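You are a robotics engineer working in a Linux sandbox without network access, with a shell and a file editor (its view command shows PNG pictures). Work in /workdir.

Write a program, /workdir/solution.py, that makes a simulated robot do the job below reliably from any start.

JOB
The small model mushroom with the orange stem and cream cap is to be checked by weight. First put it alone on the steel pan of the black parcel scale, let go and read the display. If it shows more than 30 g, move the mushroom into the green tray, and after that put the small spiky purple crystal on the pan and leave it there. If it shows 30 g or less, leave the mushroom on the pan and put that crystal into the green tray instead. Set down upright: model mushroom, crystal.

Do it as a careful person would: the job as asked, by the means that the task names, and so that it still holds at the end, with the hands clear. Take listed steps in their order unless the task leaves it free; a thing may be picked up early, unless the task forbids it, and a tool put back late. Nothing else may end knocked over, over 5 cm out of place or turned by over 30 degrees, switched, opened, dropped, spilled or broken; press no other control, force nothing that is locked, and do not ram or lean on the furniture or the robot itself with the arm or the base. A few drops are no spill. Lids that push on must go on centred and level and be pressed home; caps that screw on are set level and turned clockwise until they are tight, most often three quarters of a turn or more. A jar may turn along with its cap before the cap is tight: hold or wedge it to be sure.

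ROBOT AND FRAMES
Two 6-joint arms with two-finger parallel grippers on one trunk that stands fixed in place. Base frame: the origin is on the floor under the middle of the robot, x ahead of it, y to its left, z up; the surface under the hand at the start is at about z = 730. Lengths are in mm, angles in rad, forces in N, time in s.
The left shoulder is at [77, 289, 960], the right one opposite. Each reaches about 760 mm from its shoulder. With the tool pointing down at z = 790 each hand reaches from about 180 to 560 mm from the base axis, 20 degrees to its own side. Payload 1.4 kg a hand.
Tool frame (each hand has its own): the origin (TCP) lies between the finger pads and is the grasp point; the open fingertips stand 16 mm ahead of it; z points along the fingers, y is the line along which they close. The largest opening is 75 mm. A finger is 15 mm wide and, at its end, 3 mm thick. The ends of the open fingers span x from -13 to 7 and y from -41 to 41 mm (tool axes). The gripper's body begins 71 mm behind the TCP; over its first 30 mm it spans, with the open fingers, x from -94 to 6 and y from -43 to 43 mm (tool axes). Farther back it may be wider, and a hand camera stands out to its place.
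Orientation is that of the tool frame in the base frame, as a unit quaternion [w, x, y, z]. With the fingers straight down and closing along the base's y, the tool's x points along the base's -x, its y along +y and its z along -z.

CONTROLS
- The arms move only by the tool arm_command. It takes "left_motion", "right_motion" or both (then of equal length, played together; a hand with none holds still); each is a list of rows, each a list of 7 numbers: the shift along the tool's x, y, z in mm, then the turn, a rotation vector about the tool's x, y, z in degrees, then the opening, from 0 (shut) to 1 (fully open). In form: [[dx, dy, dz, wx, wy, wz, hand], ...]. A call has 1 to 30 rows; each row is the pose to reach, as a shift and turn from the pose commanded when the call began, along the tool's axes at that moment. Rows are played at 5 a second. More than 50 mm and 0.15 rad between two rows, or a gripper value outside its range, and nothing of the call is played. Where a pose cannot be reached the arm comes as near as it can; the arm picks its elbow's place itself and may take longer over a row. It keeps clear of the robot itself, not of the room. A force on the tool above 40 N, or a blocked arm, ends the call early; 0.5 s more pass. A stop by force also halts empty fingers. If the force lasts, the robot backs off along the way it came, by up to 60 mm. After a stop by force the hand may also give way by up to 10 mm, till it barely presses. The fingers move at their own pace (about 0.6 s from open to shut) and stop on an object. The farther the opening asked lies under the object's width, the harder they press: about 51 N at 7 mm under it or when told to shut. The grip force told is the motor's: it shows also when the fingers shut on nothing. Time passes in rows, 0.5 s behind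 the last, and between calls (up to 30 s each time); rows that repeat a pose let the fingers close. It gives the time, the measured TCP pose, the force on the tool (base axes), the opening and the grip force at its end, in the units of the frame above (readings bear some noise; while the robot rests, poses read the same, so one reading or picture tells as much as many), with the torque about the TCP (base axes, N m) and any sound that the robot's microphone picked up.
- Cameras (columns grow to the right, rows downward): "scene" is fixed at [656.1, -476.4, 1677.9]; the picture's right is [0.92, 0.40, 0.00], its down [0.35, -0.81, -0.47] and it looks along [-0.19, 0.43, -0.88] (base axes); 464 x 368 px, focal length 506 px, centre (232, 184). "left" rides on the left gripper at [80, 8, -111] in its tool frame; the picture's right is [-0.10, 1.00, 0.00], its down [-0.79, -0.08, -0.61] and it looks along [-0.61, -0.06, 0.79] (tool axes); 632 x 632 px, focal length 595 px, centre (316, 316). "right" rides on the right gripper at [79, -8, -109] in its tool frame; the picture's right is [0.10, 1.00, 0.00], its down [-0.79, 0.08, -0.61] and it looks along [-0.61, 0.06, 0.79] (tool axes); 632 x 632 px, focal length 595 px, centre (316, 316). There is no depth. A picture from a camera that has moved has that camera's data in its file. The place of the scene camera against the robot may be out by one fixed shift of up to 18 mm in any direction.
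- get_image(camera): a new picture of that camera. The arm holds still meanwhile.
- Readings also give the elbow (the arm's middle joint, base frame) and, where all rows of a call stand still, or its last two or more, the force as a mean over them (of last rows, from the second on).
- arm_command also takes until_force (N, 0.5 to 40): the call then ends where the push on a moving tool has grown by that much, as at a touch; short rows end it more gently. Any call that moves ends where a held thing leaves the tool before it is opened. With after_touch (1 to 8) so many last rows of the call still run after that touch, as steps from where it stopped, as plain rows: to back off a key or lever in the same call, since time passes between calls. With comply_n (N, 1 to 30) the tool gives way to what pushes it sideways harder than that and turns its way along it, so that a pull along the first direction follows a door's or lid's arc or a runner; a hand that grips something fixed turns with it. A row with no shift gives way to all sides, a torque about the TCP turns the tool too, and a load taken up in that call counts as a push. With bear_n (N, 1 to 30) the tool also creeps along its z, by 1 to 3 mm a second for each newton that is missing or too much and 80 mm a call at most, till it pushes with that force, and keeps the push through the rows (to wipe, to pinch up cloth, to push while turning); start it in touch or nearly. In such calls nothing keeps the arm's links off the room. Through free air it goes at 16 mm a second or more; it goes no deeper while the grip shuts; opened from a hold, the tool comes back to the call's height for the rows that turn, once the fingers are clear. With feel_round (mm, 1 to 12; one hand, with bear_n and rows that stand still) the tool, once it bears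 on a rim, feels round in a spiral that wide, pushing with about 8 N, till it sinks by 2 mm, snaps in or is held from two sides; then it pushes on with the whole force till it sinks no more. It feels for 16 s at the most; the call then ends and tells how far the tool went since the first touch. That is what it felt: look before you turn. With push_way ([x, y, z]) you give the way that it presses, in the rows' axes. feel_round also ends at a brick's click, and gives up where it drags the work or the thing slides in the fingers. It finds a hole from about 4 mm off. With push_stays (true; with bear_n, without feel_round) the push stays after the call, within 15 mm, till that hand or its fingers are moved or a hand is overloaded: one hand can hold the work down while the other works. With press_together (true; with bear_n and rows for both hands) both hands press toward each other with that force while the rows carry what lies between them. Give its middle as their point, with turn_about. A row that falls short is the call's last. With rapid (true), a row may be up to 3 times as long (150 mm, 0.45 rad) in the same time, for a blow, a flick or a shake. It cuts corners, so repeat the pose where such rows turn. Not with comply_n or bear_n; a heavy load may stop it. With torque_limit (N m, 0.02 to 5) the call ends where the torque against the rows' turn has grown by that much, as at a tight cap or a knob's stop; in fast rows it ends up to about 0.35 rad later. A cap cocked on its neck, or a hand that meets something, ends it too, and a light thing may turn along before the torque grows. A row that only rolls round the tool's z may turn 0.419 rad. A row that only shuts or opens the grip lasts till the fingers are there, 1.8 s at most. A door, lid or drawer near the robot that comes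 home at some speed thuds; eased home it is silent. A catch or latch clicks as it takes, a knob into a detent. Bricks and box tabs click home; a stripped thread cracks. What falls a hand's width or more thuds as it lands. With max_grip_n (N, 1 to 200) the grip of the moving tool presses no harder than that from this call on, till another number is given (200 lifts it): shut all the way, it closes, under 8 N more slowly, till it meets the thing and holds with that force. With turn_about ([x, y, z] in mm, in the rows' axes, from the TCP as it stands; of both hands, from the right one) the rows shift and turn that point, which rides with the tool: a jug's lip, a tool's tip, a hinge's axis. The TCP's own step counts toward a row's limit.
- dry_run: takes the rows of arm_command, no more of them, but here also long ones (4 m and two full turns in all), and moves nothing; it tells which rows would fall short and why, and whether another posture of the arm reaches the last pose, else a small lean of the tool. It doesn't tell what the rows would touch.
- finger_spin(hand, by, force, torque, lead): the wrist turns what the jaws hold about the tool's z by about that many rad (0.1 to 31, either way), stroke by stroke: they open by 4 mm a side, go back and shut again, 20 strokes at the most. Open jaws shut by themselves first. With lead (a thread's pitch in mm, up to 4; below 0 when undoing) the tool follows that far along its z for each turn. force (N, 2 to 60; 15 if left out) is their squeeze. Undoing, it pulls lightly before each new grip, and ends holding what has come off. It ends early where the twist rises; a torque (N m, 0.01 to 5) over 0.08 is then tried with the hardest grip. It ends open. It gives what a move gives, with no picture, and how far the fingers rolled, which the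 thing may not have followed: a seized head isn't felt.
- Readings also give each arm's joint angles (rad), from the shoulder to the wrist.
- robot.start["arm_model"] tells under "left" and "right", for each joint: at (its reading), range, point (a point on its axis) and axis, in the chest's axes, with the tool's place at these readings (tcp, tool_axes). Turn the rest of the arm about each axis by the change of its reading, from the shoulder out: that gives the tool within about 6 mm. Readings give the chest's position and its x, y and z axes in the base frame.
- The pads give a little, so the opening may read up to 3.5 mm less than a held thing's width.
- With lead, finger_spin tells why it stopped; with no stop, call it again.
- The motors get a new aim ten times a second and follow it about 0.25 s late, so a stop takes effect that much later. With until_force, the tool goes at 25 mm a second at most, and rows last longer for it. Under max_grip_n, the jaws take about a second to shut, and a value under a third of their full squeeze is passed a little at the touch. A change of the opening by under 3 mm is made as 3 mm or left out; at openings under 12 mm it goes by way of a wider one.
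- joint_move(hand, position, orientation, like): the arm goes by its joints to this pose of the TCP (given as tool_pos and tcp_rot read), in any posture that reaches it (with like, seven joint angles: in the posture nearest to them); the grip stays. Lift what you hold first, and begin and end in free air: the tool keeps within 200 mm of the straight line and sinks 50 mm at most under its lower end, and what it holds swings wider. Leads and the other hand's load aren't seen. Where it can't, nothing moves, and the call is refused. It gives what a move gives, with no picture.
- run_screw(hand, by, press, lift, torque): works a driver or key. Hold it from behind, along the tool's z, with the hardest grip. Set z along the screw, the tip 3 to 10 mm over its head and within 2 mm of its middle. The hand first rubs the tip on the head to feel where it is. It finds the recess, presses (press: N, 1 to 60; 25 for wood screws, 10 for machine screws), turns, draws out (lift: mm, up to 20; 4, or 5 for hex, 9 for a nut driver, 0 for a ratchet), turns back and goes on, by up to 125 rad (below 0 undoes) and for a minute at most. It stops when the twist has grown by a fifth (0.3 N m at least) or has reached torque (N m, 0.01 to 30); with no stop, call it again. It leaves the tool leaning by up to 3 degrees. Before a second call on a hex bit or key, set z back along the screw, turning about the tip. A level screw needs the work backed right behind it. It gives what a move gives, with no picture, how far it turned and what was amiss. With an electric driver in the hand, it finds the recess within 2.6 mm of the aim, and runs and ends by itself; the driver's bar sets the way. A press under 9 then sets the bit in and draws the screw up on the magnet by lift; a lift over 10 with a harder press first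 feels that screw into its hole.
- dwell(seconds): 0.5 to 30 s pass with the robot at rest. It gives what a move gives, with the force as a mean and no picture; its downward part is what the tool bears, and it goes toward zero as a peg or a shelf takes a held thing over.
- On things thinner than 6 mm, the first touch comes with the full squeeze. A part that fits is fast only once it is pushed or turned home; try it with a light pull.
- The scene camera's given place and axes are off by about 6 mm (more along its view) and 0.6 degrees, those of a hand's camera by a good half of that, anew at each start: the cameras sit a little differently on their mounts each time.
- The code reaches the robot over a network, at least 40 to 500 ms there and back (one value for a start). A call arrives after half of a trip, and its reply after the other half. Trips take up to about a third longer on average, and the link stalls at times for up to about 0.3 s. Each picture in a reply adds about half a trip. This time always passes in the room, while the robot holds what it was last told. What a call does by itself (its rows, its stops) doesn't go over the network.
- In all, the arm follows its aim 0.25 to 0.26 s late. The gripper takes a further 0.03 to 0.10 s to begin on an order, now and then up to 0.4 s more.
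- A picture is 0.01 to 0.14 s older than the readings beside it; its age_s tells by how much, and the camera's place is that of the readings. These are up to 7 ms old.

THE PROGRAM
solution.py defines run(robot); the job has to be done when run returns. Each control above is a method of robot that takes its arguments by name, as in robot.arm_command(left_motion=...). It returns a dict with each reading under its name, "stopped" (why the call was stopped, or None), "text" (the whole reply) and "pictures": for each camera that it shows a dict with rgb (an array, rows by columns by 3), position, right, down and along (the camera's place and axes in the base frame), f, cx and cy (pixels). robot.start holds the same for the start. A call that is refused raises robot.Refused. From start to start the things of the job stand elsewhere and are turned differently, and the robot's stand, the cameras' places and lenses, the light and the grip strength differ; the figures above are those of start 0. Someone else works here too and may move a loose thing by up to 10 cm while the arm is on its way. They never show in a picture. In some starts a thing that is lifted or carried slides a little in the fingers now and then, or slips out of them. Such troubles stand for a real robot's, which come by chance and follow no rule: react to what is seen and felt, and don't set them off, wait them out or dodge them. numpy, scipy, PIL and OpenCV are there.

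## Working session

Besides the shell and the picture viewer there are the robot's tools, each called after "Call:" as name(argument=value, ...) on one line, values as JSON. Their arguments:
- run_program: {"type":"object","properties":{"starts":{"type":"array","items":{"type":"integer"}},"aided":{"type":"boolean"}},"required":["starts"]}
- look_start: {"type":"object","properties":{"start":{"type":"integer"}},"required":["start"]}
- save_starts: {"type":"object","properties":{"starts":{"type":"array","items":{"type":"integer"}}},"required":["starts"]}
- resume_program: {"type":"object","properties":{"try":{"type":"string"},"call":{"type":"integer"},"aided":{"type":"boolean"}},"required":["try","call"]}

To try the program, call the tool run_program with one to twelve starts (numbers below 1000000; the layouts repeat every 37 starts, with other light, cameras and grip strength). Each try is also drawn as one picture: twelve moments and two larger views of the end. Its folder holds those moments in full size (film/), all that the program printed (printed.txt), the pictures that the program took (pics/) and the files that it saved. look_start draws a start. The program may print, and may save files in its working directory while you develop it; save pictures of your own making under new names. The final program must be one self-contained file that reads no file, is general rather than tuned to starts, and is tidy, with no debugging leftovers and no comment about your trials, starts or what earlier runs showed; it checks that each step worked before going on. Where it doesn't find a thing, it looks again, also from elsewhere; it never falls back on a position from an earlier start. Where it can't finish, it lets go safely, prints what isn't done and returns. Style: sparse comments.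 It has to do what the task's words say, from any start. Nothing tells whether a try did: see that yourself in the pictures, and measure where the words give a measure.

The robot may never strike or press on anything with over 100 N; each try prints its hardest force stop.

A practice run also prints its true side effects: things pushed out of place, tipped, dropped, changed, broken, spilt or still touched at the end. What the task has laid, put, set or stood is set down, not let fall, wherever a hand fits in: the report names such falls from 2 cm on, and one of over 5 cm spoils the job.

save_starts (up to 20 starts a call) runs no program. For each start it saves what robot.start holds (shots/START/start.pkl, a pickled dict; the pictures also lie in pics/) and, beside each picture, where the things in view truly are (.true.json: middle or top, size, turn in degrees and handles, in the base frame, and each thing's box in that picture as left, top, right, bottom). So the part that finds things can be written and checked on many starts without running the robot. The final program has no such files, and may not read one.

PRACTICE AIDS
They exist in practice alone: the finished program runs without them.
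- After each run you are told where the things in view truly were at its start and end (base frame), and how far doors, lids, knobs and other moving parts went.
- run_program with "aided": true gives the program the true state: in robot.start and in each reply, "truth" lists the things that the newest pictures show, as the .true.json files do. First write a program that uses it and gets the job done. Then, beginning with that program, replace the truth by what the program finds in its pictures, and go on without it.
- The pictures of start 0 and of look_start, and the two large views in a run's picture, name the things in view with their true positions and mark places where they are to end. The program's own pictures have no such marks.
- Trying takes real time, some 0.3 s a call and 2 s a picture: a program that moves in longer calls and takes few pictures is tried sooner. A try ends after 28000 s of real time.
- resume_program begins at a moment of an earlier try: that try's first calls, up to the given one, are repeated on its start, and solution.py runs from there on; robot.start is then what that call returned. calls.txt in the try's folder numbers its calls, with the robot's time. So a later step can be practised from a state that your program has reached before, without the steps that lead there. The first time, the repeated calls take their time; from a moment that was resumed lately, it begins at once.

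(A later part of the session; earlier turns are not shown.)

Call:
run_program(starts=[46,47,48,49,50,51], aided=true)

```text
start 46: the program ran to its end; ended at 315 s after 197 calls; force stops 0; side effects: none; picture: runs/021_start46/film.png
truly, at the start (base frame, mm): model mushroom middle [590.0, -227.0, 761.0], turned -32.0 degrees; parcel scale pan top [518.0, 90.0, 748.0], turned -90.0 degrees; finished parts tray middle [716.0, 47.0, 740.0], turned -14.0 degrees; model crystal middle [452.0, -79.0, 751.0], turned 13.0 degrees; parcel scale tare button middle [414.0, 35.0, 749.0], slid to -0.0 (shut 0.0, open 2.0); ring diorama middle [500.0, -365.0, 829.0], turned -142.0 degrees; parcel scale middle [500.0, 90.0, 739.0], turned -90.0 degrees; model cat middle [419.0, -268.0, 750.0], turned -126.0 degrees; model penguin middle [435.0, -150.0, 747.0], turned -144.0 degrees; model turtle middle [436.0, -208.0, 738.0], turned -121.0 degrees; model frog middle [500.0, -160.0, 745.0], turned -142.0 degrees
truly, at the end (base frame, mm): model mushroom middle [691.0, 49.0, 765.0], turned 179.0 degrees; parcel scale pan top [518.0, 90.0, 748.0], turned -90.0 degrees; finished parts tray middle [718.0, 44.0, 740.0], turned -13.0 degrees; model crystal middle [521.0, 83.0, 769.0], turned 34.0 degrees; ring diorama middle [500.0, -365.0, 829.0], turned -142.0 degrees; model cat middle [419.0, -268.0, 750.0], turned -126.0 degrees; model turtle middle [436.0, -208.0, 738.0], turned -121.0 degrees
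truly, parts that move: parcel scale tare button slides from 0 (shut) to 2 (open) mm: -0 at the start, -0 to -0 on the way, -0 at the end; first jointed lizard sixth link turns from -30 (shut) to 30 (open) degrees: -14 at the start, -14 to -14 on the way, -14 at the end; first jointed lizard fifth link turns from -30 (shut) to 30 (open) degrees: -22 at the start, -22 to -22 on the way, -22 at the end; first jointed lizard fourth link turns from -30 (shut) to 30 (open) degrees: -16 at the start, -16 to -16 on the way, -16 at the end; second jointed lizard sixth link turns from -30 (shut) to 30 (open) degrees: -14 at the start, -14 to -14 on the way, -14 at the end; first jointed lizard third link turns from -30 (shut) to 30 (open) degrees: 8 at the start, 8 to 8 on the way, 8 at the end; first jointed lizard second link turns from -30 (shut) to 30 (open) degrees: 18 at the start, 18 to 18 on the way, 18 at the end; second jointed lizard fifth link turns from -30 (shut) to 30 (open) degrees: -22 at the start, -22 to -22 on the way, -22 at the end
The display shows 55 g.
Trying again: laid on its side.
Trying again: the mushroom is not where it was set down.
Trying again: the mushroom is not where it was set down.
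Done.

start 47: the program ran to its end; ended at 206 s after 161 calls; force stops 0; side effects: none; picture: runs/021_start47/film.png
truly, at the start (base frame, mm): model mushroom middle [542.0, -294.0, 761.0], turned -83.0 degrees; parcel scale pan top [418.0, 90.0, 748.0], turned -90.0 degrees; finished parts tray middle [636.0, 25.0, 740.0], turned 3.0 degrees; model crystal middle [450.0, -71.0, 751.0], turned 130.0 degrees; parcel scale tare button middle [314.0, 35.0, 749.0], slid to -0.0 (shut 0.0, open 2.0); parcel scale middle [400.0, 90.0, 739.0], turned -90.0 degrees; ring diorama middle [400.0, -365.0, 829.0], turned -142.0 degrees; model penguin middle [335.0, -150.0, 747.0], turned -144.0 degrees; model frog middle [400.0, -160.0, 745.0], turned -142.0 degrees; model cat middle [319.0, -268.0, 750.0], turned -126.0 degrees; model turtle middle [336.0, -208.0, 738.0], turned -121.0 degrees; second jointed lizard sixth link middle [595.0, -280.0, 735.0], turned to -14.0 degrees (shut -30.0, open 30.0); first jointed lizard sixth link middle [560.0, -248.0, 735.0], turned to -14.0 degrees (shut -30.0, open 30.0)
truly, at the end (base frame, mm): model mushroom middle [640.0, 25.0, 765.0], turned -1.0 degrees; parcel scale pan top [418.0, 90.0, 748.0], turned -90.0 degrees; finished parts tray middle [636.0, 25.0, 740.0], turned 3.0 degrees; model crystal middle [412.0, 93.0, 769.0], turned 25.0 degrees; ring diorama middle [400.0, -365.0, 829.0], turned -142.0 degrees; model cat middle [319.0, -268.0, 750.0], turned -126.0 degrees; model turtle middle [336.0, -208.0, 738.0], turned -121.0 degrees; model penguin middle [335.0, -150.0, 747.0], turned -144.0 degrees
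truly, parts that move: parcel scale tare button slides from 0 (shut) to 2 (open) mm: -0 at the start, -0 to -0 on the way, -0 at the end; second jointed lizard sixth link turns from -30 (shut) to 30 (open) degrees: -14 at the start, -14 to -14 on the way, -14 at the end; first jointed lizard sixth link turns from -30 (shut) to 30 (open) degrees: -14 at the start, -14 to -14 on the way, -14 at the end; first jointed lizard fifth link turns from -30 (shut) to 30 (open) degrees: -22 at the start, -22 to -22 on the way, -22 at the end; first jointed lizard fourth link turns from -30 (shut) to 30 (open) degrees: -16 at the start, -16 to -16 on the way, -16 at the end; first jointed lizard third link turns from -30 (shut) to 30 (open) degrees: 8 at the start, 8 to 8 on the way, 8 at the end; second jointed lizard fifth link turns from -30 (shut) to 30 (open) degrees: -22 at the start, -22 to -22 on the way, -22 at the end; second jointed lizard fourth link turns from -30 (shut) to 30 (open) degrees: -16 at the start, -16 to -16 on the way, -16 at the end
The display shows 55 g.
Trying again: laid on its side.
Done.

start 48: the program ran to its end; ended at 209 s after 155 calls; force stops 0; side effects: none; picture: runs/021_start48/film.png
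truly, at the start (base frame, mm): model mushroom middle [521.0, -163.0, 761.0], turned -121.0 degrees; parcel scale pan top [418.0, 140.0, 748.0], turned -90.0 degrees; finished parts tray middle [624.0, 225.0, 740.0], turned 158.0 degrees; model crystal middle [376.0, 14.0, 751.0], turned 130.0 degrees; ring diorama middle [400.0, -315.0, 829.0], turned -142.0 degrees; parcel scale middle [400.0, 140.0, 739.0], turned -90.0 degrees; parcel scale tare button middle [314.0, 85.0, 749.0], slid to -0.0 (shut 0.0, open 2.0); model cat middle [320.0, -218.0, 750.0], turned -126.0 degrees; model turtle middle [336.0, -158.0, 738.0], turned -121.0 degrees; second jointed lizard sixth link middle [595.0, -230.0, 735.0], turned to -14.0 degrees (shut -30.0, open 30.0); model penguin middle [335.0, -100.0, 747.0], turned -144.0 degrees; first jointed lizard sixth link middle [560.0, -198.0, 735.0], turned to -14.0 degrees (shut -30.0, open 30.0); ring diorama middle [720.0, -330.0, 829.0], turned -145.0 degrees; model frog middle [400.0, -110.0, 745.0], turned -142.0 degrees; second jointed lizard fifth link middle [622.0, -229.0, 735.0], turned to -22.0 degrees (shut -30.0, open 30.0); first jointed lizard fifth link middle [588.0, -186.0, 736.0], turned to -22.0 degrees (shut -30.0, open 30.0)
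truly, at the end (base frame, mm): model mushroom middle [612.0, 222.0, 765.0], turned 59.0 degrees; parcel scale pan top [418.0, 140.0, 748.0], turned -90.0 degrees; finished parts tray middle [624.0, 225.0, 740.0], turned 158.0 degrees; model crystal middle [408.0, 139.0, 769.0], turned -169.0 degrees; ring diorama middle [400.0, -315.0, 829.0], turned -142.0 degrees; model cat middle [320.0, -218.0, 750.0], turned -126.0 degrees; model turtle middle [336.0, -158.0, 738.0], turned -121.0 degrees
truly, parts that move: parcel scale tare button slides from 0 (shut) to 2 (open) mm: -0 at the start, -0 to -0 on the way, -0 at the end; second jointed lizard sixth link turns from -30 (shut) to 30 (open) degrees: -14 at the start, -14 to -14 on the way, -14 at the end; first jointed lizard sixth link turns from -30 (shut) to 30 (open) degrees: -14 at the start, -14 to -14 on the way, -14 at the end; second jointed lizard fifth link turns from -30 (shut) to 30 (open) degrees: -22 at the start, -22 to -22 on the way, -22 at the end; first jointed lizard fifth link turns from -30 (shut) to 30 (open) degrees: -22 at the start, -22 to -22 on the way, -22 at the end; second jointed lizard fourth link turns from -30 (shut) to 30 (open) degrees: -16 at the start, -16 to -16 on the way, -16 at the end; first jointed lizard fourth link turns from -30 (shut) to 30 (open) degrees: -16 at the start, -16 to -16 on the way, -16 at the end; first jointed lizard third link turns from -30 (shut) to 30 (open) degrees: 8 at the start, 8 to 8 on the way, 8 at the end
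The display shows 55 g.
Trying again: the mushroom is not where it was.
Trying again: laid on its side.
Done.

start 49: the program ran to its end; ended at 340 s after 195 calls; force stops 0; side effects: none; picture: runs/021_start49/film.png
truly, at the start (base frame, mm): model mushroom middle [453.0, -238.0, 761.0], turned -15.0 degrees; parcel scale pan top [418.0, 90.0, 748.0], turned -90.0 degrees; finished parts tray middle [647.0, 122.0, 740.0], turned -166.0 degrees; model crystal middle [428.0, -61.0, 751.0], turned -142.0 degrees; model penguin middle [335.0, -150.0, 747.0], turned -144.0 degrees; model turtle middle [336.0, -208.0, 738.0], turned -121.0 degrees; model frog middle [400.0, -160.0, 745.0], turned -142.0 degrees; model cat middle [319.0, -268.0, 750.0], turned -126.0 degrees; ring diorama middle [400.0, -365.0, 829.0], turned -142.0 degrees; parcel scale tare button middle [314.0, 35.0, 749.0], slid to -0.0 (shut 0.0, open 2.0); parcel scale middle [400.0, 90.0, 739.0], turned -90.0 degrees; first jointed lizard sixth link middle [560.0, -248.0, 735.0], turned to -14.0 degrees (shut -30.0, open 30.0); first jointed lizard fifth link middle [587.0, -236.0, 736.0], turned to -22.0 degrees (shut -30.0, open 30.0); first jointed lizard fourth link middle [610.0, -217.0, 736.0], turned to -16.0 degrees (shut -30.0, open 30.0); second jointed lizard sixth link middle [595.0, -280.0, 735.0], turned to -14.0 degrees (shut -30.0, open 30.0); first jointed lizard third link middle [624.0, -192.0, 737.0], turned to 8.0 degrees (shut -30.0, open 30.0)
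truly, at the end (base frame, mm): model mushroom middle [652.0, 122.0, 765.0], turned 102.0 degrees; parcel scale pan top [418.0, 90.0, 748.0], turned -90.0 degrees; finished parts tray middle [647.0, 122.0, 740.0], turned -166.0 degrees; model crystal middle [394.0, 54.0, 769.0], turned -75.0 degrees; ring diorama middle [400.0, -365.0, 829.0], turned -142.0 degrees; model cat middle [319.0, -268.0, 750.0], turned -126.0 degrees; model turtle middle [336.0, -208.0, 738.0], turned -121.0 degrees; model penguin middle [335.0, -150.0, 747.0], turned -144.0 degrees; model frog middle [400.0, -160.0, 745.0], turned -142.0 degrees
truly, parts that move: parcel scale tare button slides from 0 (shut) to 2 (open) mm: -0 at the start, -0 to -0 on the way, -0 at the end; first jointed lizard sixth link turns from -30 (shut) to 30 (open) degrees: -14 at the start, -14 to -14 on the way, -14 at the end; first jointed lizard fifth link turns from -30 (shut) to 30 (open) degrees: -22 at the start, -22 to -22 on the way, -22 at the end; first jointed lizard fourth link turns from -30 (shut) to 30 (open) degrees: -16 at the start, -16 to -16 on the way, -16 at the end; second jointed lizard sixth link turns from -30 (shut) to 30 (open) degrees: -14 at the start, -14 to -14 on the way, -14 at the end; first jointed lizard third link turns from -30 (shut) to 30 (open) degrees: 8 at the start, 8 to 8 on the way, 8 at the end; first jointed lizard second link turns from -30 (shut) to 30 (open) degrees: 18 at the start, 18 to 18 on the way, 18 at the end; second jointed lizard fifth link turns from -30 (shut) to 30 (open) degrees: -22 at the start, -22 to -22 on the way, -22 at the end
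The display shows 55 g.
Trying again: laid on its side.
Trying again: the fingers did not close on the crystal.
Trying again: the right arm stopped: stopped in row 4 (right hand): the held thing left the tool; the commanded pose is now the measured one.
Done.

start 50: the program ran to its end; ended at 325 s after 210 calls; force stops 0; side effects: none; picture: runs/021_start50/film.png
truly, at the start (base frame, mm): model mushroom middle [528.0, -161.0, 761.0], turned -50.0 degrees; parcel scale pan top [418.0, 90.0, 748.0], turned -90.0 degrees; finished parts tray middle [577.0, 82.0, 740.0], turned -92.0 degrees; model crystal middle [418.0, -46.0, 751.0], turned -49.0 degrees; ring diorama middle [400.0, -365.0, 829.0], turned -142.0 degrees; parcel scale tare button middle [314.0, 35.0, 749.0], slid to -0.0 (shut 0.0, open 2.0); parcel scale middle [400.0, 90.0, 739.0], turned -90.0 degrees; model cat middle [320.0, -268.0, 750.0], turned -126.0 degrees; model turtle middle [336.0, -208.0, 738.0], turned -121.0 degrees; model penguin middle [335.0, -150.0, 747.0], turned -144.0 degrees; model frog middle [400.0, -160.0, 745.0], turned -142.0 degrees; first jointed lizard sixth link middle [560.0, -248.0, 735.0], turned to -14.0 degrees (shut -30.0, open 30.0); second jointed lizard sixth link middle [595.0, -280.0, 735.0], turned to -14.0 degrees (shut -30.0, open 30.0); second jointed lizard fifth link middle [622.0, -279.0, 735.0], turned to -22.0 degrees (shut -30.0, open 30.0); ring diorama middle [720.0, -380.0, 829.0], turned -145.0 degrees; first jointed lizard fifth link middle [588.0, -236.0, 736.0], turned to -22.0 degrees (shut -30.0, open 30.0)
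truly, at the end (base frame, mm): model mushroom middle [578.0, 82.0, 765.0], turned -70.0 degrees; parcel scale pan top [418.0, 90.0, 748.0], turned -90.0 degrees; finished parts tray middle [577.0, 85.0, 740.0], turned -92.0 degrees; model crystal middle [422.0, 95.0, 769.0], turned -41.0 degrees; ring diorama middle [400.0, -365.0, 829.0], turned -142.0 degrees; model cat middle [320.0, -268.0, 750.0], turned -126.0 degrees; model turtle middle [336.0, -208.0, 738.0], turned -121.0 degrees; model penguin middle [335.0, -150.0, 747.0], turned -144.0 degrees
truly, parts that move: parcel scale tare button slides from 0 (shut) to 2 (open) mm: -0 at the start, -0 to -0 on the way, -0 at the end; first jointed lizard sixth link turns from -30 (shut) to 30 (open) degrees: -14 at the start, -14 to -14 on the way, -14 at the end; second jointed lizard sixth link turns from -30 (shut) to 30 (open) degrees: -14 at the start, -14 to -14 on the way, -14 at the end; second jointed lizard fifth link turns from -30 (shut) to 30 (open) degrees: -22 at the start, -22 to -22 on the way, -22 at the end; first jointed lizard fifth link turns from -30 (shut) to 30 (open) degrees: -22 at the start, -22 to -22 on the way, -22 at the end; first jointed lizard fourth link turns from -30 (shut) to 30 (open) degrees: -16 at the start, -16 to -16 on the way, -16 at the end; first jointed lizard third link turns from -30 (shut) to 30 (open) degrees: 8 at the start, 8 to 8 on the way, 8 at the end; first jointed lizard second link turns from -30 (shut) to 30 (open) degrees: 18 at the start, 18 to 18 on the way, 18 at the end
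The display shows 55 g.
Trying again: laid on its side.
Trying again: the mushroom is not where it was.
Trying again: the mushroom is not where it was set down.
Trying again: the crystal is not where it was.
Done.

start 51: the program ran to its end; ended at 300 s after 197 calls; force stops 0; side effects: none; picture: runs/021_start51/film.png
truly, at the start (base frame, mm): model mushroom middle [522.0, -160.0, 761.0], turned -107.0 degrees; parcel scale pan top [468.0, 90.0, 748.0], turned -90.0 degrees; finished parts tray middle [695.0, 152.0, 740.0], turned 90.0 degrees; model crystal middle [510.0, -67.0, 751.0], turned -166.0 degrees; ring diorama middle [450.0, -365.0, 829.0], turned -142.0 degrees; parcel scale tare button middle [364.0, 35.0, 749.0], slid to -0.0 (shut 0.0, open 2.0); parcel scale middle [450.0, 90.0, 739.0], turned -90.0 degrees; model cat middle [369.0, -268.0, 750.0], turned -126.0 degrees; model turtle middle [386.0, -208.0, 738.0], turned -121.0 degrees; model penguin middle [385.0, -150.0, 747.0], turned -144.0 degrees; model frog middle [450.0, -160.0, 745.0], turned -142.0 degrees; first jointed lizard sixth link middle [610.0, -248.0, 735.0], turned to -14.0 degrees (shut -30.0, open 30.0); second jointed lizard sixth link middle [645.0, -280.0, 735.0], turned to -14.0 degrees (shut -30.0, open 30.0)
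truly, at the end (base frame, mm): model mushroom middle [701.0, 151.0, 765.0], turned -47.0 degrees; parcel scale pan top [468.0, 90.0, 748.0], turned -90.0 degrees; finished parts tray middle [695.0, 152.0, 740.0], turned 90.0 degrees; model crystal middle [470.0, 86.0, 769.0], turned -179.0 degrees; ring diorama middle [450.0, -365.0, 829.0], turned -142.0 degrees; model cat middle [369.0, -268.0, 750.0], turned -126.0 degrees; model turtle middle [386.0, -208.0, 738.0], turned -121.0 degrees
truly, parts that move: parcel scale tare button slides from 0 (shut) to 2 (open) mm: -0 at the start, -0 to -0 on the way, -0 at the end; first jointed lizard sixth link turns from -30 (shut) to 30 (open) degrees: -14 at the start, -14 to -14 on the way, -14 at the end; second jointed lizard sixth link turns from -30 (shut) to 30 (open) degrees: -14 at the start, -14 to -14 on the way, -14 at the end; first jointed lizard fifth link turns from -30 (shut) to 30 (open) degrees: -22 at the start, -22 to -22 on the way, -22 at the end; first jointed lizard fourth link turns from -30 (shut) to 30 (open) degrees: -16 at the start, -16 to -16 on the way, -16 at the end; first jointed lizard third link turns from -30 (shut) to 30 (open) degrees: 8 at the start, 8 to 8 on the way, 8 at the end; first jointed lizard second link turns from -30 (shut) to 30 (open) degrees: 18 at the start, 18 to 18 on the way, 18 at the end; second jointed lizard fifth link turns from -30 (shut) to 30 (open) degrees: -22 at the start, -22 to -22 on the way, -22 at the end
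Trying again: laid on its side.
Trying again: the mushroom is not where it was set down.
Trying again: the mushroom is not where it was set down.
The display shows 55 g.
Done.
```

```bash
cd /workdir && wc -l src/*.py && cat dev/build.py && cat src/1_base.py
```

```text
  221 src/1_base.py
  428 src/2_view.py
  418 src/3_arm.py
  453 src/4_job.py
 1520 total
import glob,sys
s=''.join(open(f).read() for f in sorted(glob.glob('/workdir/src/*.py'))).replace('@GLYPHS@',open('/workdir/dev/glyphs.txt').read()).rstrip()+'\n'
open('/workdir/dev/main.py','w').write(s)
for a in sys.argv[1:]:
    if a!='final': s+='\n\n'+open(f'/workdir/dev/{a}.py').read()
if sys.argv[1:]: open('/workdir/solution.py','w').write(s)
"""Weighs the model mushroom on the parcel scale, then sorts it and the crystal by the reading.

Places are kept in the scene camera's frame (mm), and each arm is registered to it on the scale.
A tool state is [x, y, z, heading, bank, tilt]; a positive tilt points the fingers forward.
"""

from collections import namedtuple
from contextlib import suppress
from dataclasses import dataclass
from itertools import product

import cv2
import numpy as np
from numpy.linalg import norm
from scipy import ndimage
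from scipy.optimize import least_squares, minimize
from scipy.sparse.csgraph import dijkstra
from scipy.spatial.transform import Rotation

UP = np.array([0.0, 0.0, 1.0])
TABLE = 730.0
PAN = TABLE + 18
TRAY_FLOOR = TABLE + 4
TRAY_RIM = TABLE + 20
OVERHEAD = TABLE + 280
CARRY = TABLE + 42
OPEN, AJAR = 75.0, 66.0
SCALE_SIZE = (219, 169)
TRAY_SIZE = (160, 90)
PAN_SIZE = (140, 146)
PAN_MIDDLE = 18
DISPLAY_MIDDLE = -86
TARE_BUTTON = (-86, -55, PAN)
TRUNK_FRONT, TRUNK_TOP = 150, 920
DEEP_SEAT, TIP_SEAT = np.array([-12.0, 0, -7]), np.array([-6.0, 0, 3])
LIMIT_G = 30
GRIP_N = 25
REGRIP_COST = 6
GOOD_FIT, FAIR_FIT = 1.38, 1.12


class Trouble(Exception):
    """A step did not work."""


# ---------------------------------------------------------------- geometry

def turn(vector):
    return cv2.Rodrigues(np.asarray(vector, float))[0]


def rotation_vector(rot):
    return Rotation.from_matrix(rot).as_rotvec()


def wrap(angles):
    return (angles + np.pi) % (2 * np.pi) - np.pi


def excess(value, limit, step):
    return (np.maximum(value - limit, 0) / step) ** 2


def clearance(aside, over):
    """Signed distance from a block, given how far a point lies beside it and over its top."""
    return np.hypot(np.maximum(aside, 0), np.maximum(over, 0)) + np.minimum(np.maximum(aside, over), 0)


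def crowding(gaps, *limits):
    """Cost of the least gap; each limit is a wanted gap and the shortfall that costs 1."""
    least = gaps.min(axis=-1)
    return sum(excess(-least, -wanted, step) for wanted, step in limits)


def unit(vector):
    return vector / norm(vector)


def level(heading):
    return np.stack([np.cos(heading), np.sin(heading), np.zeros_like(heading)], -1)


def angle(a, b):
    return np.arctan2(norm(np.cross(a, b)), a @ b)


def swing(a, b):
    """Rotation vector that turns direction a into direction b."""
    axis = np.cross(a, b)
    return axis / (norm(axis) + 1e-12) * angle(a, b)


def frames(states):
    angles = states[..., 3:].reshape(-1, 3) * [1, 1, -1]
    rot = Rotation.from_euler("ZXY", angles).as_matrix() * [-1, 1, -1]
    return rot.reshape(states.shape[:-1] + (3, 3))


def state_of(point, rot):
    return np.r_[point, Rotation.from_matrix(rot * [-1, 1, -1]).as_euler("ZXY") * [1, 1, -1]]


def moved(states, shift):
    states = np.array(states, float)
    states[..., :3] += shift
    return states


def span(a, b):
    return np.maximum(norm((a - b)[..., :3], axis=-1), 280 * norm((a - b)[..., 3:], axis=-1))


def slab(size, corner, z):
    way = level(np.radians(np.add.outer([0, 90, 180, 270], np.linspace(0.01, 89.99, 6)).ravel()))
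    return np.sign(way) * (np.array([*size, 0]) / 2 - corner) + corner * way + z * UP


def lathe(profile, sides=32):
    way = level(np.linspace(0, 2 * np.pi, sides, endpoint=False))
    return np.vstack([radius * way + z * UP for radius, z in profile])


def spheroid(radius, half_height, z):
    angles = np.linspace(np.arcsin(max(-0.995, -z / half_height)), 1.47, 15)
    return lathe(zip(radius * np.cos(angles), z + half_height * np.sin(angles)), 40)


class Place(namedtuple("Place", "x y yaw")):
    """Where a flat-bottomed thing stands."""

    def to_room(self, points):
        return np.asarray(points, float) @ turn(UP * self.yaw).T + [self.x, self.y, 0]

    def to_own(self, points):
        return (points - [self.x, self.y, 0]) @ turn(UP * self.yaw)

    def beyond(self, points, size):
        over = np.abs(self.to_own(points)[..., :2]) - np.array(size) / 2
        return clearance(over[..., 0], over[..., 1])


Pose = namedtuple("Pose", "foot axis")
Load = namedtuple("Load", "kind pose bias")


@dataclass(eq=False)
class Kind:
    """A thing's shape round its own axis, and how it is gripped."""

    name: str
    colour: str
    foot: np.ndarray
    body: np.ndarray
    cap: np.ndarray
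    radius: float
    height: float
    lying_slope: float
    grip: float
    opening: float
    widths: tuple
    rise: float
    slant: float

    def envelope(self, pose, spare=0.0):
        return posed(lathe([(self.radius + spare, -spare), (self.radius + spare, self.height + spare)], 8), pose)


MUSHROOM = Kind(
    "mushroom", "orange", foot=spheroid(19.5, 5, 2), body=lathe([(9.5, 5), (7.5, 36)]), cap=spheroid(25.2, 14, 46),
    radius=25, height=61, lying_slope=0.1, grip=45, opening=75, widths=(30, 58), rise=56, slant=0.2)
CRYSTAL = Kind(
    "crystal", "purple", foot=spheroid(15.6, 4.5, 3), body=lathe([(10, 5), (15, 22), (5, 39)]), cap=None,
    radius=17, height=42, lying_slope=-0.06, grip=22, opening=54, widths=(8, 39), rise=50, slant=0.0)

SCALE_SHAPE = slab(SCALE_SIZE, 20, PAN - 0.5)
TRAY_SHAPE = np.vstack([slab(TRAY_SIZE, 11, TRAY_RIM), slab((151, 81), 11, TABLE + 6)])
RING_RADIUS, RING_WIDTH, RING_MIDDLE = 95, 50, TABLE + 103
RING_SHAPE = lathe([(RING_RADIUS, -RING_WIDTH / 2), (RING_RADIUS, RING_WIDTH / 2)])[:, [0, 2, 1]] + RING_MIDDLE * UP


def posed(shape, pose):
    return shape @ turn(swing(UP, pose.axis)).T + pose.foot


def grip_point(kind, pose):
    return pose.foot + kind.grip * pose.axis


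def stands(pose):
    return angle(pose.axis, UP) < 0.6


def lying_axes(kind, count):
    return level(np.arange(count) * 2 * np.pi / count) * np.cos(kind.lying_slope) + np.sin(kind.lying_slope) * UP


def settled_axis(kind, pose):
    """The axis of the thing standing or lying flat, unless it clearly leans on something."""
    if stands(pose):
        return UP
    flat = unit(unit(pose.axis * [1, 1, 0]) + kind.lying_slope * UP)
    return flat if angle(flat, pose.axis) < 0.25 else pose.axis


def resting(kind, point, axis):
    """The pose with this axis on a surface, at a point of it."""
    return Pose(point + UP * kind.foot[:, 0].max() * norm(axis[:2]), axis)


def seated(kind, pose, states):
    """These states, shifted so that the thing lies in the middle of the pads, as deep as the surface allows."""
    seat = DEEP_SEAT if kind is MUSHROOM and stands(pose) else TIP_SEAT
    return moved(states, grip_point(kind, pose) - frames(states) @ seat - states[..., :3])


def stand_off(kind, states):
    """States above and behind these grips, with the fingers over the thing's top and all of it in view."""
    back = kind.rise * np.tan(np.clip(states[..., 5:] + kind.slant, -0.3, 0.98))
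    return moved(states, kind.rise * UP - back * level(states[..., 3]))
```

```bash
cd /workdir && cat src/2_view.py
```

```text
# ---------------------------------------------------------------- pictures

def morph(mask, operation, radius):
    kernel = cv2.getStructuringElement(cv2.MORPH_ELLIPSE, (2 * radius + 1, 2 * radius + 1))
    return cv2.morphologyEx(mask.astype(np.uint8), operation, kernel) > 0


def contours(mask, least=0):
    found = cv2.findContours(mask.astype(np.uint8), cv2.RETR_EXTERNAL, cv2.CHAIN_APPROX_NONE)[0]
    return sorted((c[:, 0] for c in found if cv2.contourArea(c) >= least), key=cv2.contourArea, reverse=True)


def hull(pixels):
    return cv2.convexHull(pixels.astype(np.float32), returnPoints=False)[:, 0]


def paint(canvas, pixels, value=1):
    corners = np.clip(pixels[hull(pixels)], -4000, 4000)
    cv2.fillConvexPoly(canvas, np.round(corners * 8).astype(np.int32), value, shift=3)
    return canvas


def outward(corners):
    sides = np.roll(corners, -1, axis=0) - corners
    return sides[:, ::-1] * [1, -1] / (norm(sides, axis=1, keepdims=True) + 1e-9)


def outside(pixels, probes):
    """Signed distance of the probes from the convex outline of the pixels."""
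    corners = pixels[hull(pixels)]
    normals = outward(corners)
    return (probes @ normals.T - np.sum(normals * corners, axis=1)).max(axis=1)


def sample(image, pixels, fill=0.0):
    return cv2.remap(image.astype(np.float32), pixels.astype(np.float32), None, cv2.INTER_LINEAR, borderValue=fill)


def unhidden(pixels):
    """How many pixels a point lies inside the part of a hand picture that open fingers leave free."""
    u, v = pixels[..., 0], pixels[..., 1]
    ahead = np.minimum(np.minimum(u, 631 - u), 225 - v)
    between = np.minimum(np.minimum(u - 190, 445 - u), 495 - v)
    return np.minimum(v, np.maximum(ahead, between))


class View:
    """A picture with its camera. Colours are taken relative to the wood of the table."""

    def __init__(self, picture, wood=None):
        self.rgb = np.ascontiguousarray(picture["rgb"], np.uint8)
        self.position = np.array(picture["position"], float)
        self.rot = Rotation.from_matrix(np.array([picture[k] for k in ("right", "down", "along")]).T).as_matrix()
        self.f = picture["f"]
        self.centre = np.array([picture["cx"], picture["cy"]]) - 0.5
        self.smooth = cv2.GaussianBlur(self.rgb.astype(np.float32), (0, 0), 0.8)
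        log = np.log(self.smooth + 10)
        tan = cv2.inRange(cv2.cvtColor(self.rgb, cv2.COLOR_RGB2HSV), (13, 40, 70), (33, 160, 255)) > 0
        if wood is None or tan.mean() > 0.12:
            wood = np.median(log[tan] if tan.any() else log.reshape(-1, 3), axis=0)
        self.reference = wood
        log -= wood
        self.light = light = log[..., 1]
        red, blue = log[..., 0] - light, log[..., 2] - light
        self.wood = (abs(red - 0.02) < 0.13) & (abs(blue + 0.08) < 0.28) & (light > -1.2)
        self.grey = (abs(red + 0.12) < 0.18) & (abs(blue - 0.39) < 0.22)
        self.white = self.grey & (blue > 0.26) & (light > -0.15)
        self.cream = (abs(red + 0.08) < 0.11) & (abs(blue - 0.22) < 0.13) & (light > 0.05)
        self.green = (red < -0.35) & (blue < 0.12) & (light > -1.5)
        self.purple = (blue > 0.6) & (red > -0.05) & (blue - red > 0.45)
        self.orange = (red > 0.36) & (blue < 0.02)

    def project(self, points):
        local = (points - self.position) @ self.rot
        return self.f * local[..., :2] / np.maximum(local[..., 2:], 5) + self.centre

    def ray(self, pixels):
        flat = (np.asarray(pixels, float) - self.centre) / self.f
        return np.concatenate([flat, np.ones_like(flat[..., :1])], axis=-1) @ self.rot.T

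    def on_plane(self, pixels, z):
        rays = self.ray(pixels)
        return self.position + rays * (z - self.position[2]) / np.minimum(rays[..., 2:], -1e-3)

    def blank(self):
        return np.zeros(self.light.shape, np.uint8)

    def table(self):
        patches = contours(morph(self.wood, cv2.MORPH_OPEN, 3), 2500)
        return paint(self.blank(), np.vstack(patches)) > 0 if patches else self.blank() > 0

    def covered(self, shapes):
        canvas = self.blank()
        for shape in shapes:
            paint(canvas, self.project(shape))
        return canvas > 0

    def footprints(self, mask, z):
        return [self.on_plane(c, z)[:, :2].astype(np.float32) for c in contours(mask, 12)]


# ---------------------------------------------------------------- finding things from above

def find_box(view, mask, size, z):
    for outline in view.footprints(mask, z):
        middle, sides, degrees = cv2.minAreaRect(outline)
        fits = np.allclose(sorted(sides, reverse=True), size, atol=13)
        if fits and cv2.contourArea(outline) > 0.88 * sides[0] * sides[1]:
            return Place(*middle, np.radians(degrees + (0 if sides[0] > sides[1] else 90)))
    return None


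def find_tray(view):
    return find_box(view, morph(view.green, cv2.MORPH_CLOSE, 1), TRAY_SIZE, TRAY_RIM - 4)


def find_scale(view):
    dark = view.grey & (view.light < -0.5) & morph(view.table(), cv2.MORPH_ERODE, 2)
    dark = ndimage.binary_fill_holes(morph(dark, cv2.MORPH_CLOSE, 1))
    place = find_box(view, morph(dark, cv2.MORPH_OPEN, 5), SCALE_SIZE, PAN)
    if place is None:
        return None
    window = slab((16, 50), 7, PAN) + [DISPLAY_MIDDLE, 0, 0]
    both = (place, place._replace(yaw=place.yaw - np.pi))
    return max(both, key=lambda p: sample(view.light, view.project(p.to_room(window))[None]).mean())


def shifted(view, shape, others, colour=None):
    """Whether table shows where the shape should be, or its colour shows well outside it."""
    inside = view.covered([shape])
    bare = view.wood & morph(inside, cv2.MORPH_ERODE, 3) & ~view.covered(others)
    stray = 0 if colour is None else np.sum(colour & morph(inside, cv2.MORPH_DILATE, 30) & ~morph(inside, cv2.MORPH_DILATE, 4))
    return bare.sum() + stray > 0.06 * inside.sum()


def spot(view, kind):
    """Grip points of the blobs in a picture from above that may be this thing standing, likeliest first."""
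    z = TABLE + kind.grip + 3
    found = []
    if kind is CRYSTAL:
        for outline in view.footprints(morph(view.purple, cv2.MORPH_CLOSE, 1), z):
            found.append((0.7 * abs(np.log(cv2.contourArea(cv2.convexHull(outline)) / 620)), outline))
    else:
        ground = cv2.medianBlur(view.rgb[..., 2].copy(), int(view.f / 16) * 2 + 1)
        caps = morph(view.cream & (view.smooth[..., 2] > 1.24 * ground), cv2.MORPH_OPEN, 2)
        stems = view.on_plane(np.argwhere(view.orange)[:, ::-1], z)[:, :2]
        pixel = ((view.position[2] - z) / view.f) ** 2
        for outline in view.footprints(caps, z):
            middle, sides, _ = cv2.minAreaRect(outline)
            stem = pixel * np.sum(norm(stems - middle, axis=1) < 62)
            ragged = abs(cv2.contourArea(outline) / (np.pi / 4 * sides[0] * sides[1]) - 1)
            flaw = (abs(max(sides) - 50) + abs(min(sides) - 48)) / 25
            found.append((flaw + 2 * ragged + max(0, stem - 700) / 1000, outline))
    found.sort(key=lambda item: item[0])
    return [np.r_[cv2.minAreaRect(outline)[0], z] for flaw, outline in found if flaw < 0.7]


def find_ring(views, near):
    """Place of the tall white ring, from its outline in weighted views."""
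    maps, seeds = [], []
    for view, ignore, weight in views:
        white = morph(view.white & ~ignore, cv2.MORPH_OPEN, 3)
        wood = view.wood.astype(np.uint8)
        for outline in contours(white, 150)[:3]:
            paint(wood, outline, 0)
            seeds.append(view.on_plane(outline.mean(axis=0), RING_MIDDLE + 30)[:2])
        votes = cv2.resize(np.float32(white) - wood, None, fx=0.5, fy=0.5, interpolation=cv2.INTER_AREA)
        maps.append((view, votes * weight * (2 * norm(view.position - near) / view.f) ** 2))

    def cost(x):
        shape = Place(x[0], x[1], x[2] / 100).to_room(RING_SHAPE)
        covers = (paint(np.zeros(m.shape, np.uint8), v.project(shape) / 2 - 0.25) for v, m in maps)
        return -sum(float(m[c > 0].sum()) for c, (_, m) in zip(covers, maps))

    steps = (-70, -35, 0, 35, 70)
    starts = [np.array([x + dx, y + dy, yaw]) for x, y in seeds if norm([x, y] - near[:2]) < 420
              for dx in steps for dy in steps for yaw in range(0, 314, 35)]
    fits = [minimize(cost, x, method="Nelder-Mead",
                     options={"initial_simplex": x + 25 * np.eye(4, 3), "xatol": 0.7, "fatol": 20})
            for x in sorted(starts, key=cost)[:8]]
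    best = min(fits, key=lambda fit: fit.fun, default=None)
    return Place(best.x[0], best.x[1], best.x[2] / 100) if best is not None and best.fun < -600 else None


# ---------------------------------------------------------------- measuring with a hand camera

def finger_tip(view, expected):
    u, v = np.round(expected).astype(int)
    labels, _ = ndimage.label(((view.light < -0.6) & ~view.orange)[v - 40:v + 70, u - 65:u + 65])
    finger = labels == np.bincount(labels[-1], minlength=2)[1:].argmax() + 1
    widths = finger.sum(axis=1)
    top = np.argmax(widths >= 3)
    if 3 <= top <= 80 and 13 < widths[top + 10] < 30 and 28 < widths[top + 25] < 48:
        return np.array([u - 65 + np.nonzero(finger[top + 3])[0].mean(), v - 40 + top])
    return None


def register(view, pivot, spread, scale, tray, play):
    """Fits the camera to the outlines of the scale and the tray, which may be off by about play mm.

    Each column of spread is a shift and a turn about the pivot that one unit of error gives.
    Returns the errors, their covariance and the tray's place.
    """
    position, rot = view.position, view.rot

    def border(mask):
        edge = mask & ~morph(mask, cv2.MORPH_ERODE, 1) & morph(view.wood, cv2.MORPH_DILATE, 4)
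        pixels = np.argwhere(edge)[::2, ::-1].astype(float)
        return pixels[unhidden(pixels) > 2]

    def nudged(x):
        return Place(*(np.array(tray) + play * x[-3:] * [1, 1, 0.005]))

    def misses(x, edges):
        error = spread @ x[:-3]
        skew = turn(error[3:])
        view.position, view.rot = pivot + skew @ (position - pivot) + error[:3], skew @ rot
        shapes = (scale.to_room(SCALE_SHAPE), nudged(x).to_room(TRAY_SHAPE))
        return [outside(view.project(shape), pixels) + 1.1 for shape, pixels in zip(shapes, edges)]

    def residuals(x, edges, width):
        off = np.concatenate(misses(x, edges)) / width
        return np.r_[0.5 * off / np.sqrt(1 + off ** 2), x]

    borders = [border(morph(view.grey, cv2.MORPH_OPEN, 3)), border(morph(view.green, cv2.MORPH_OPEN, 2))]
    doubtful = [unit(row) for row in spread[3:] if norm(row) > 0.025]
    fits = []
    for x in [0 * spread[0]] + [sign * row for row in doubtful for sign in (1, -1)]:
        x = np.r_[x, 0, 0, 0]
        for width in (25, 10, 4, 1.5):
            close = [pixels[abs(off) < 3 * width] for pixels, off in zip(borders, misses(x, borders))]
            fit = least_squares(residuals, x, args=(close, width), max_nfev=12)
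            x = fit.x
        fits.append(([int(np.sum(abs(off) < 2)) for off in misses(x, borders)], x, fit.jac))
    hits, x, slopes = max(fits, key=lambda item: sum(item[0]) - 2 * item[1] @ item[1])
    view.position, view.rot = position, rot
    if (hits[0] if doubtful else sum(hits)) < 120 or norm(x) > 6:
        return None
    return x[:-3], np.linalg.inv(slopes.T @ slopes)[:-3, :-3], nudged(x)


def match_blob(view, kind, outline, axis):
    """Pose with this axis whose silhouette covers the blob, and how well it does."""
    size = np.ptp(outline, axis=0).max()
    low = np.maximum(outline.min(axis=0) - 0.5 * size, 0)
    high = np.minimum(outline.max(axis=0) + 0.5 * size, view.light.shape[::-1])
    zoom = 56 / size
    blob = np.zeros(np.ceil((high - low) * zoom).astype(int)[::-1], np.uint8)
    cv2.fillPoly(blob, [np.round((outline - low) * zoom * 8).astype(np.int32)], 1, shift=3)
    middle = np.argwhere(blob).mean(axis=0)[::-1]
    aim, depth = low + middle / zoom, view.f * zoom * np.sqrt(1000 / blob.sum())
    for _ in range(4):
        pose = Pose(view.position + view.ray(aim) * depth - 14 * axis, axis)
        drawn = np.zeros_like(blob)
        parts = [(kind.foot, 1), (kind.body, 1)]
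        if kind.cap is not None and (view.position - pose.foot) @ axis > 20:
            parts.append((kind.cap, 0))
        for shape, value in parts:
            paint(drawn, (view.project(posed(shape, pose)) - low) * zoom, value)
        if drawn.sum() < 30:
            return 0.0, pose
        aim = aim + (middle - np.argwhere(drawn).mean(axis=0)[::-1]) / zoom
        depth *= np.sqrt(drawn.sum() / blob.sum())
    return (drawn & blob).sum() / (drawn | blob).sum(), pose


def rim(view, shape, pose):
    """Points of the shape on its silhouette, their pixels and their outward normals."""
    pixels = view.project(posed(shape, pose))
    order = hull(pixels)
    normals = outward(pixels[order])
    normals += np.roll(normals, 1, axis=0)
    return shape[order], pixels[order], normals / (norm(normals, axis=1, keepdims=True) + 1e-9)


def contrast(view, pixels, normals, step):
    change = sample(view.smooth, pixels + step * normals, np.nan) - sample(view.smooth, pixels - step * normals, np.nan)
    return np.nan_to_num(norm(change, axis=-1))


def find_edges(view, shape, pose, reach, mask):
    _, pixels, normals = rim(view, shape, pose)
    steps = np.arange(-reach, reach + 0.1, 0.5)
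    normals = normals[:, None]
    probes = pixels[:, None] + normals * steps[:, None]
    strength = contrast(view, probes, normals, 1) * np.exp(-0.5 * (steps / reach) ** 2)
    if mask is not None:
        strength *= (sample(mask, probes - 3 * normals) > 0.5) & (sample(mask, probes + 3.5 * normals) < 0.5)
    clear = strength.max(axis=1) > 7
    return probes[np.arange(len(probes)), strength.argmax(axis=1)][clear]


def lean_to_cap(view, kind, pose, slack):
    """Leans the pose so that the cap's outline lies on the strongest edges."""
    points, _, normals = rim(view, kind.cap, pose)
    grid = np.linspace(-1, 1, 25) * (2 + kind.grip * slack)
    shifts = np.stack(np.meshgrid(grid, grid, 2 * grid[::3]), axis=-1).reshape(-1, 3)
    shifts = shifts @ (turn(swing(view.rot[:, 2], unit(grip_point(kind, pose) - view.position))) @ view.rot).T
    pixels = view.project(posed(points, pose) + shifts[:, None])
    score = np.sqrt(np.minimum(contrast(view, pixels, normals, 2), 50)).mean(axis=1)
    shift = shifts[np.argmax(score - 0.01 * (shifts @ pose.axis) ** 2)]
    return Pose(pose.foot + shift, pose.axis)


def support(view, shape, pose, edges, tolerance):
    """The share of the shape's outline that has an edge on it."""
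    _, pixels, _ = rim(view, shape, pose)
    return np.sum(abs(outside(pixels, edges)) < tolerance) / len(pixels)


def refine(view, kind, pose, slack):
    """Fits the outlines of foot and cap, and tells how well they fit. The axis may change by about slack (rad)."""
    mask, expected = getattr(view, kind.colour), pose.axis
    across = turn(swing(UP, expected))[:, :2]

    def pose_of(x):
        return Pose(x[:3], unit(expected + across @ x[3:]))

    def residuals(x, parts, start):
        off = np.concatenate([outside(view.project(posed(shape, pose_of(x))), edges) for shape, edges in parts])
        return np.r_[off / (1 + off ** 2) ** 0.4, x[3:] / slack * 2, (x[:3] - start) / 10]

    def fit(parts, start):
        x = np.r_[start.foot, start.axis @ across / (start.axis @ expected)]
        scales = [1, 1, 1, 0.02, 0.02]
        return pose_of(least_squares(residuals, x, args=(parts, start.foot), x_scale=scales, max_nfev=15).x)

    zoom = view.f / norm(pose.foot - view.position)
    for reach in (4, 2):
        pose = fit([(kind.foot, find_edges(view, kind.foot, pose, max(4, reach * zoom), mask))], pose)
    cap_pose = lean_to_cap(view, kind, pose, slack) if kind.cap is not None else None
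    for reach in (1.5, 0.8):
        parts = [(kind.foot, find_edges(view, kind.foot, pose, max(3, reach * zoom), mask))]
        if kind.cap is not None:
            parts.append((kind.cap, find_edges(view, kind.cap, cap_pose, max(3, reach * zoom), None)))
        pose = cap_pose = fit(parts, pose)
    return np.mean([support(view, shape, pose, edges, 0.5 + 0.25 * zoom) for shape, edges in parts]), pose


def trimmed(view, kind, outline, pose):
    """The part of the blob near this pose, without the side shoot or what joins it from behind."""
    spare = int(min(4 * view.f / norm(pose.foot - view.position), 30))
    near = morph(view.covered([posed(kind.foot, pose), posed(kind.body, pose)]), cv2.MORPH_DILATE, spare)
    blob = cv2.fillPoly(view.blank(), [outline], 1) > 0
    return contours(morph(blob & near, cv2.MORPH_OPEN, spare // 4), 150)[:1]


def fit_blob(view, kind, outline, guess, slack):
    """Score and pose of the best fit to the blob with about the guessed axis."""
    def scored(part):
        overlap, pose = match_blob(view, kind, part, guess.axis)
        quality, pose = refine(view, kind, pose, slack) if overlap > 0.55 else (0.0, pose)
        return overlap + quality, pose

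    fits = [scored(outline)]
    if fits[0][0] < GOOD_FIT and kind.cap is not None:
        fits += [scored(part) for pose in (guess, fits[0][1]) for part in trimmed(view, kind, outline, pose)]
    return max(fits, key=lambda fit: fit[0])


def sightings(view, kind, expected, within, slack, other_axes):
    """Poses of all that looks like this thing within reach of the expected pose in a hand picture."""
    found = []
    least = 200 * (view.f / (norm(expected.foot - view.position) + within)) ** 2
    for outline in contours(morph(getattr(view, kind.colour), cv2.MORPH_CLOSE, 2), max(least, 150))[:8]:
        if norm(np.cross(unit(view.ray(outline.mean(axis=0))), expected.foot - view.position)) > within + 25:
            continue
        if kind.cap is None:
            outline = outline[hull(outline)]
        fits = [fit_blob(view, kind, outline, expected, slack)]
        if fits[0][0] < GOOD_FIT:
            matches = sorted((match_blob(view, kind, outline, axis) for axis in other_axes), key=lambda m: -m[0])
            others = (fit_blob(view, kind, outline, pose, 0.25) for _, pose in matches[:3])
            fits += [(score - 0.15, pose) for score, pose in others]
        score, pose = max(fits, key=lambda fit: fit[0])
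        if score > FAIR_FIT:
            found.append(pose)
    return found


# ---------------------------------------------------------------- the display

DIGITS = """
@GLYPHS@
"""
GLYPHS = [cv2.resize(np.float32([[".:+#".index(c) for c in row] for row in rows]), (44, 64), interpolation=cv2.INTER_CUBIC)
          for rows in zip(*(line.split() for line in DIGITS.strip().splitlines()))]


def display_face(view, scale):
    """The display window, upright and 240 by 96 pixels, or None where it is not wholly seen."""
    ahead, left = np.meshgrid(np.arange(36, -23, -0.25), np.arange(52, -52, -0.25), indexing="ij")
    points = scale.to_room(np.stack([ahead + DISPLAY_MIDDLE, left, np.full_like(left, PAN)], axis=-1))
    patch = cv2.GaussianBlur(sample(view.rgb[..., 1], view.project(points)), (0, 0), 1)
    dark, bright = np.percentile(patch, [30, 93])
    for outline in contours(patch > (dark + bright) / 2, 18000):
        corners = np.float32([outline[np.argmax(outline @ way)] for way in ((-1, -1), (1, -1), (1, 1), (-1, 1))])
        sides = norm(corners - np.roll(corners, -1, axis=0), axis=1)
        if np.allclose(sides, [243, 96, 243, 96], rtol=0.12):
            warp = cv2.getPerspectiveTransform(corners, np.float32([[0, 0], [239, 0], [239, 95], [0, 95]]))
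            return cv2.warpPerspective(patch, warp, (240, 96))
    return None


def read_face(face):
    """The grams shown. The text is centred, so its width tells the number of digits."""
    paper = cv2.blur(np.percentile(face[4:-4], 95, axis=0)[None].astype(np.float32), (31, 1))
    ink = 1 - np.float32(face) / np.maximum(paper, 1)
    columns = np.nonzero(np.sum(ink[8:-8, 6:-6] > 0.55 * np.percentile(ink, 97), axis=0) > 2)[0]
    if len(columns) == 0:
        return None
    count = int(round((np.ptp(columns) - 66) / 45))
    if not 1 <= count <= 3:
        return None
    zoom = 1.057 if count < 3 else 1.0
    grams = 0
    for i in range(count):
        middle = 120 + 44 * zoom * (i - 0.3 - count / 2)
        warp = np.float32([[zoom, 0, middle - 27.5 * zoom], [0, zoom, 43 - 36.5 * zoom]])
        cell = cv2.warpAffine(ink, warp, (56, 74), flags=cv2.WARP_INVERSE_MAP | cv2.INTER_LINEAR)
        scores = [cv2.matchTemplate(cell, glyph, cv2.TM_CCOEFF_NORMED).max() for glyph in GLYPHS]
        second, best = np.sort(scores)[-2:]
        if best < 0.8 or best - second < 0.03:
            return None
        grams = 10 * grams + int(np.argmax(scores))
    return grams
```

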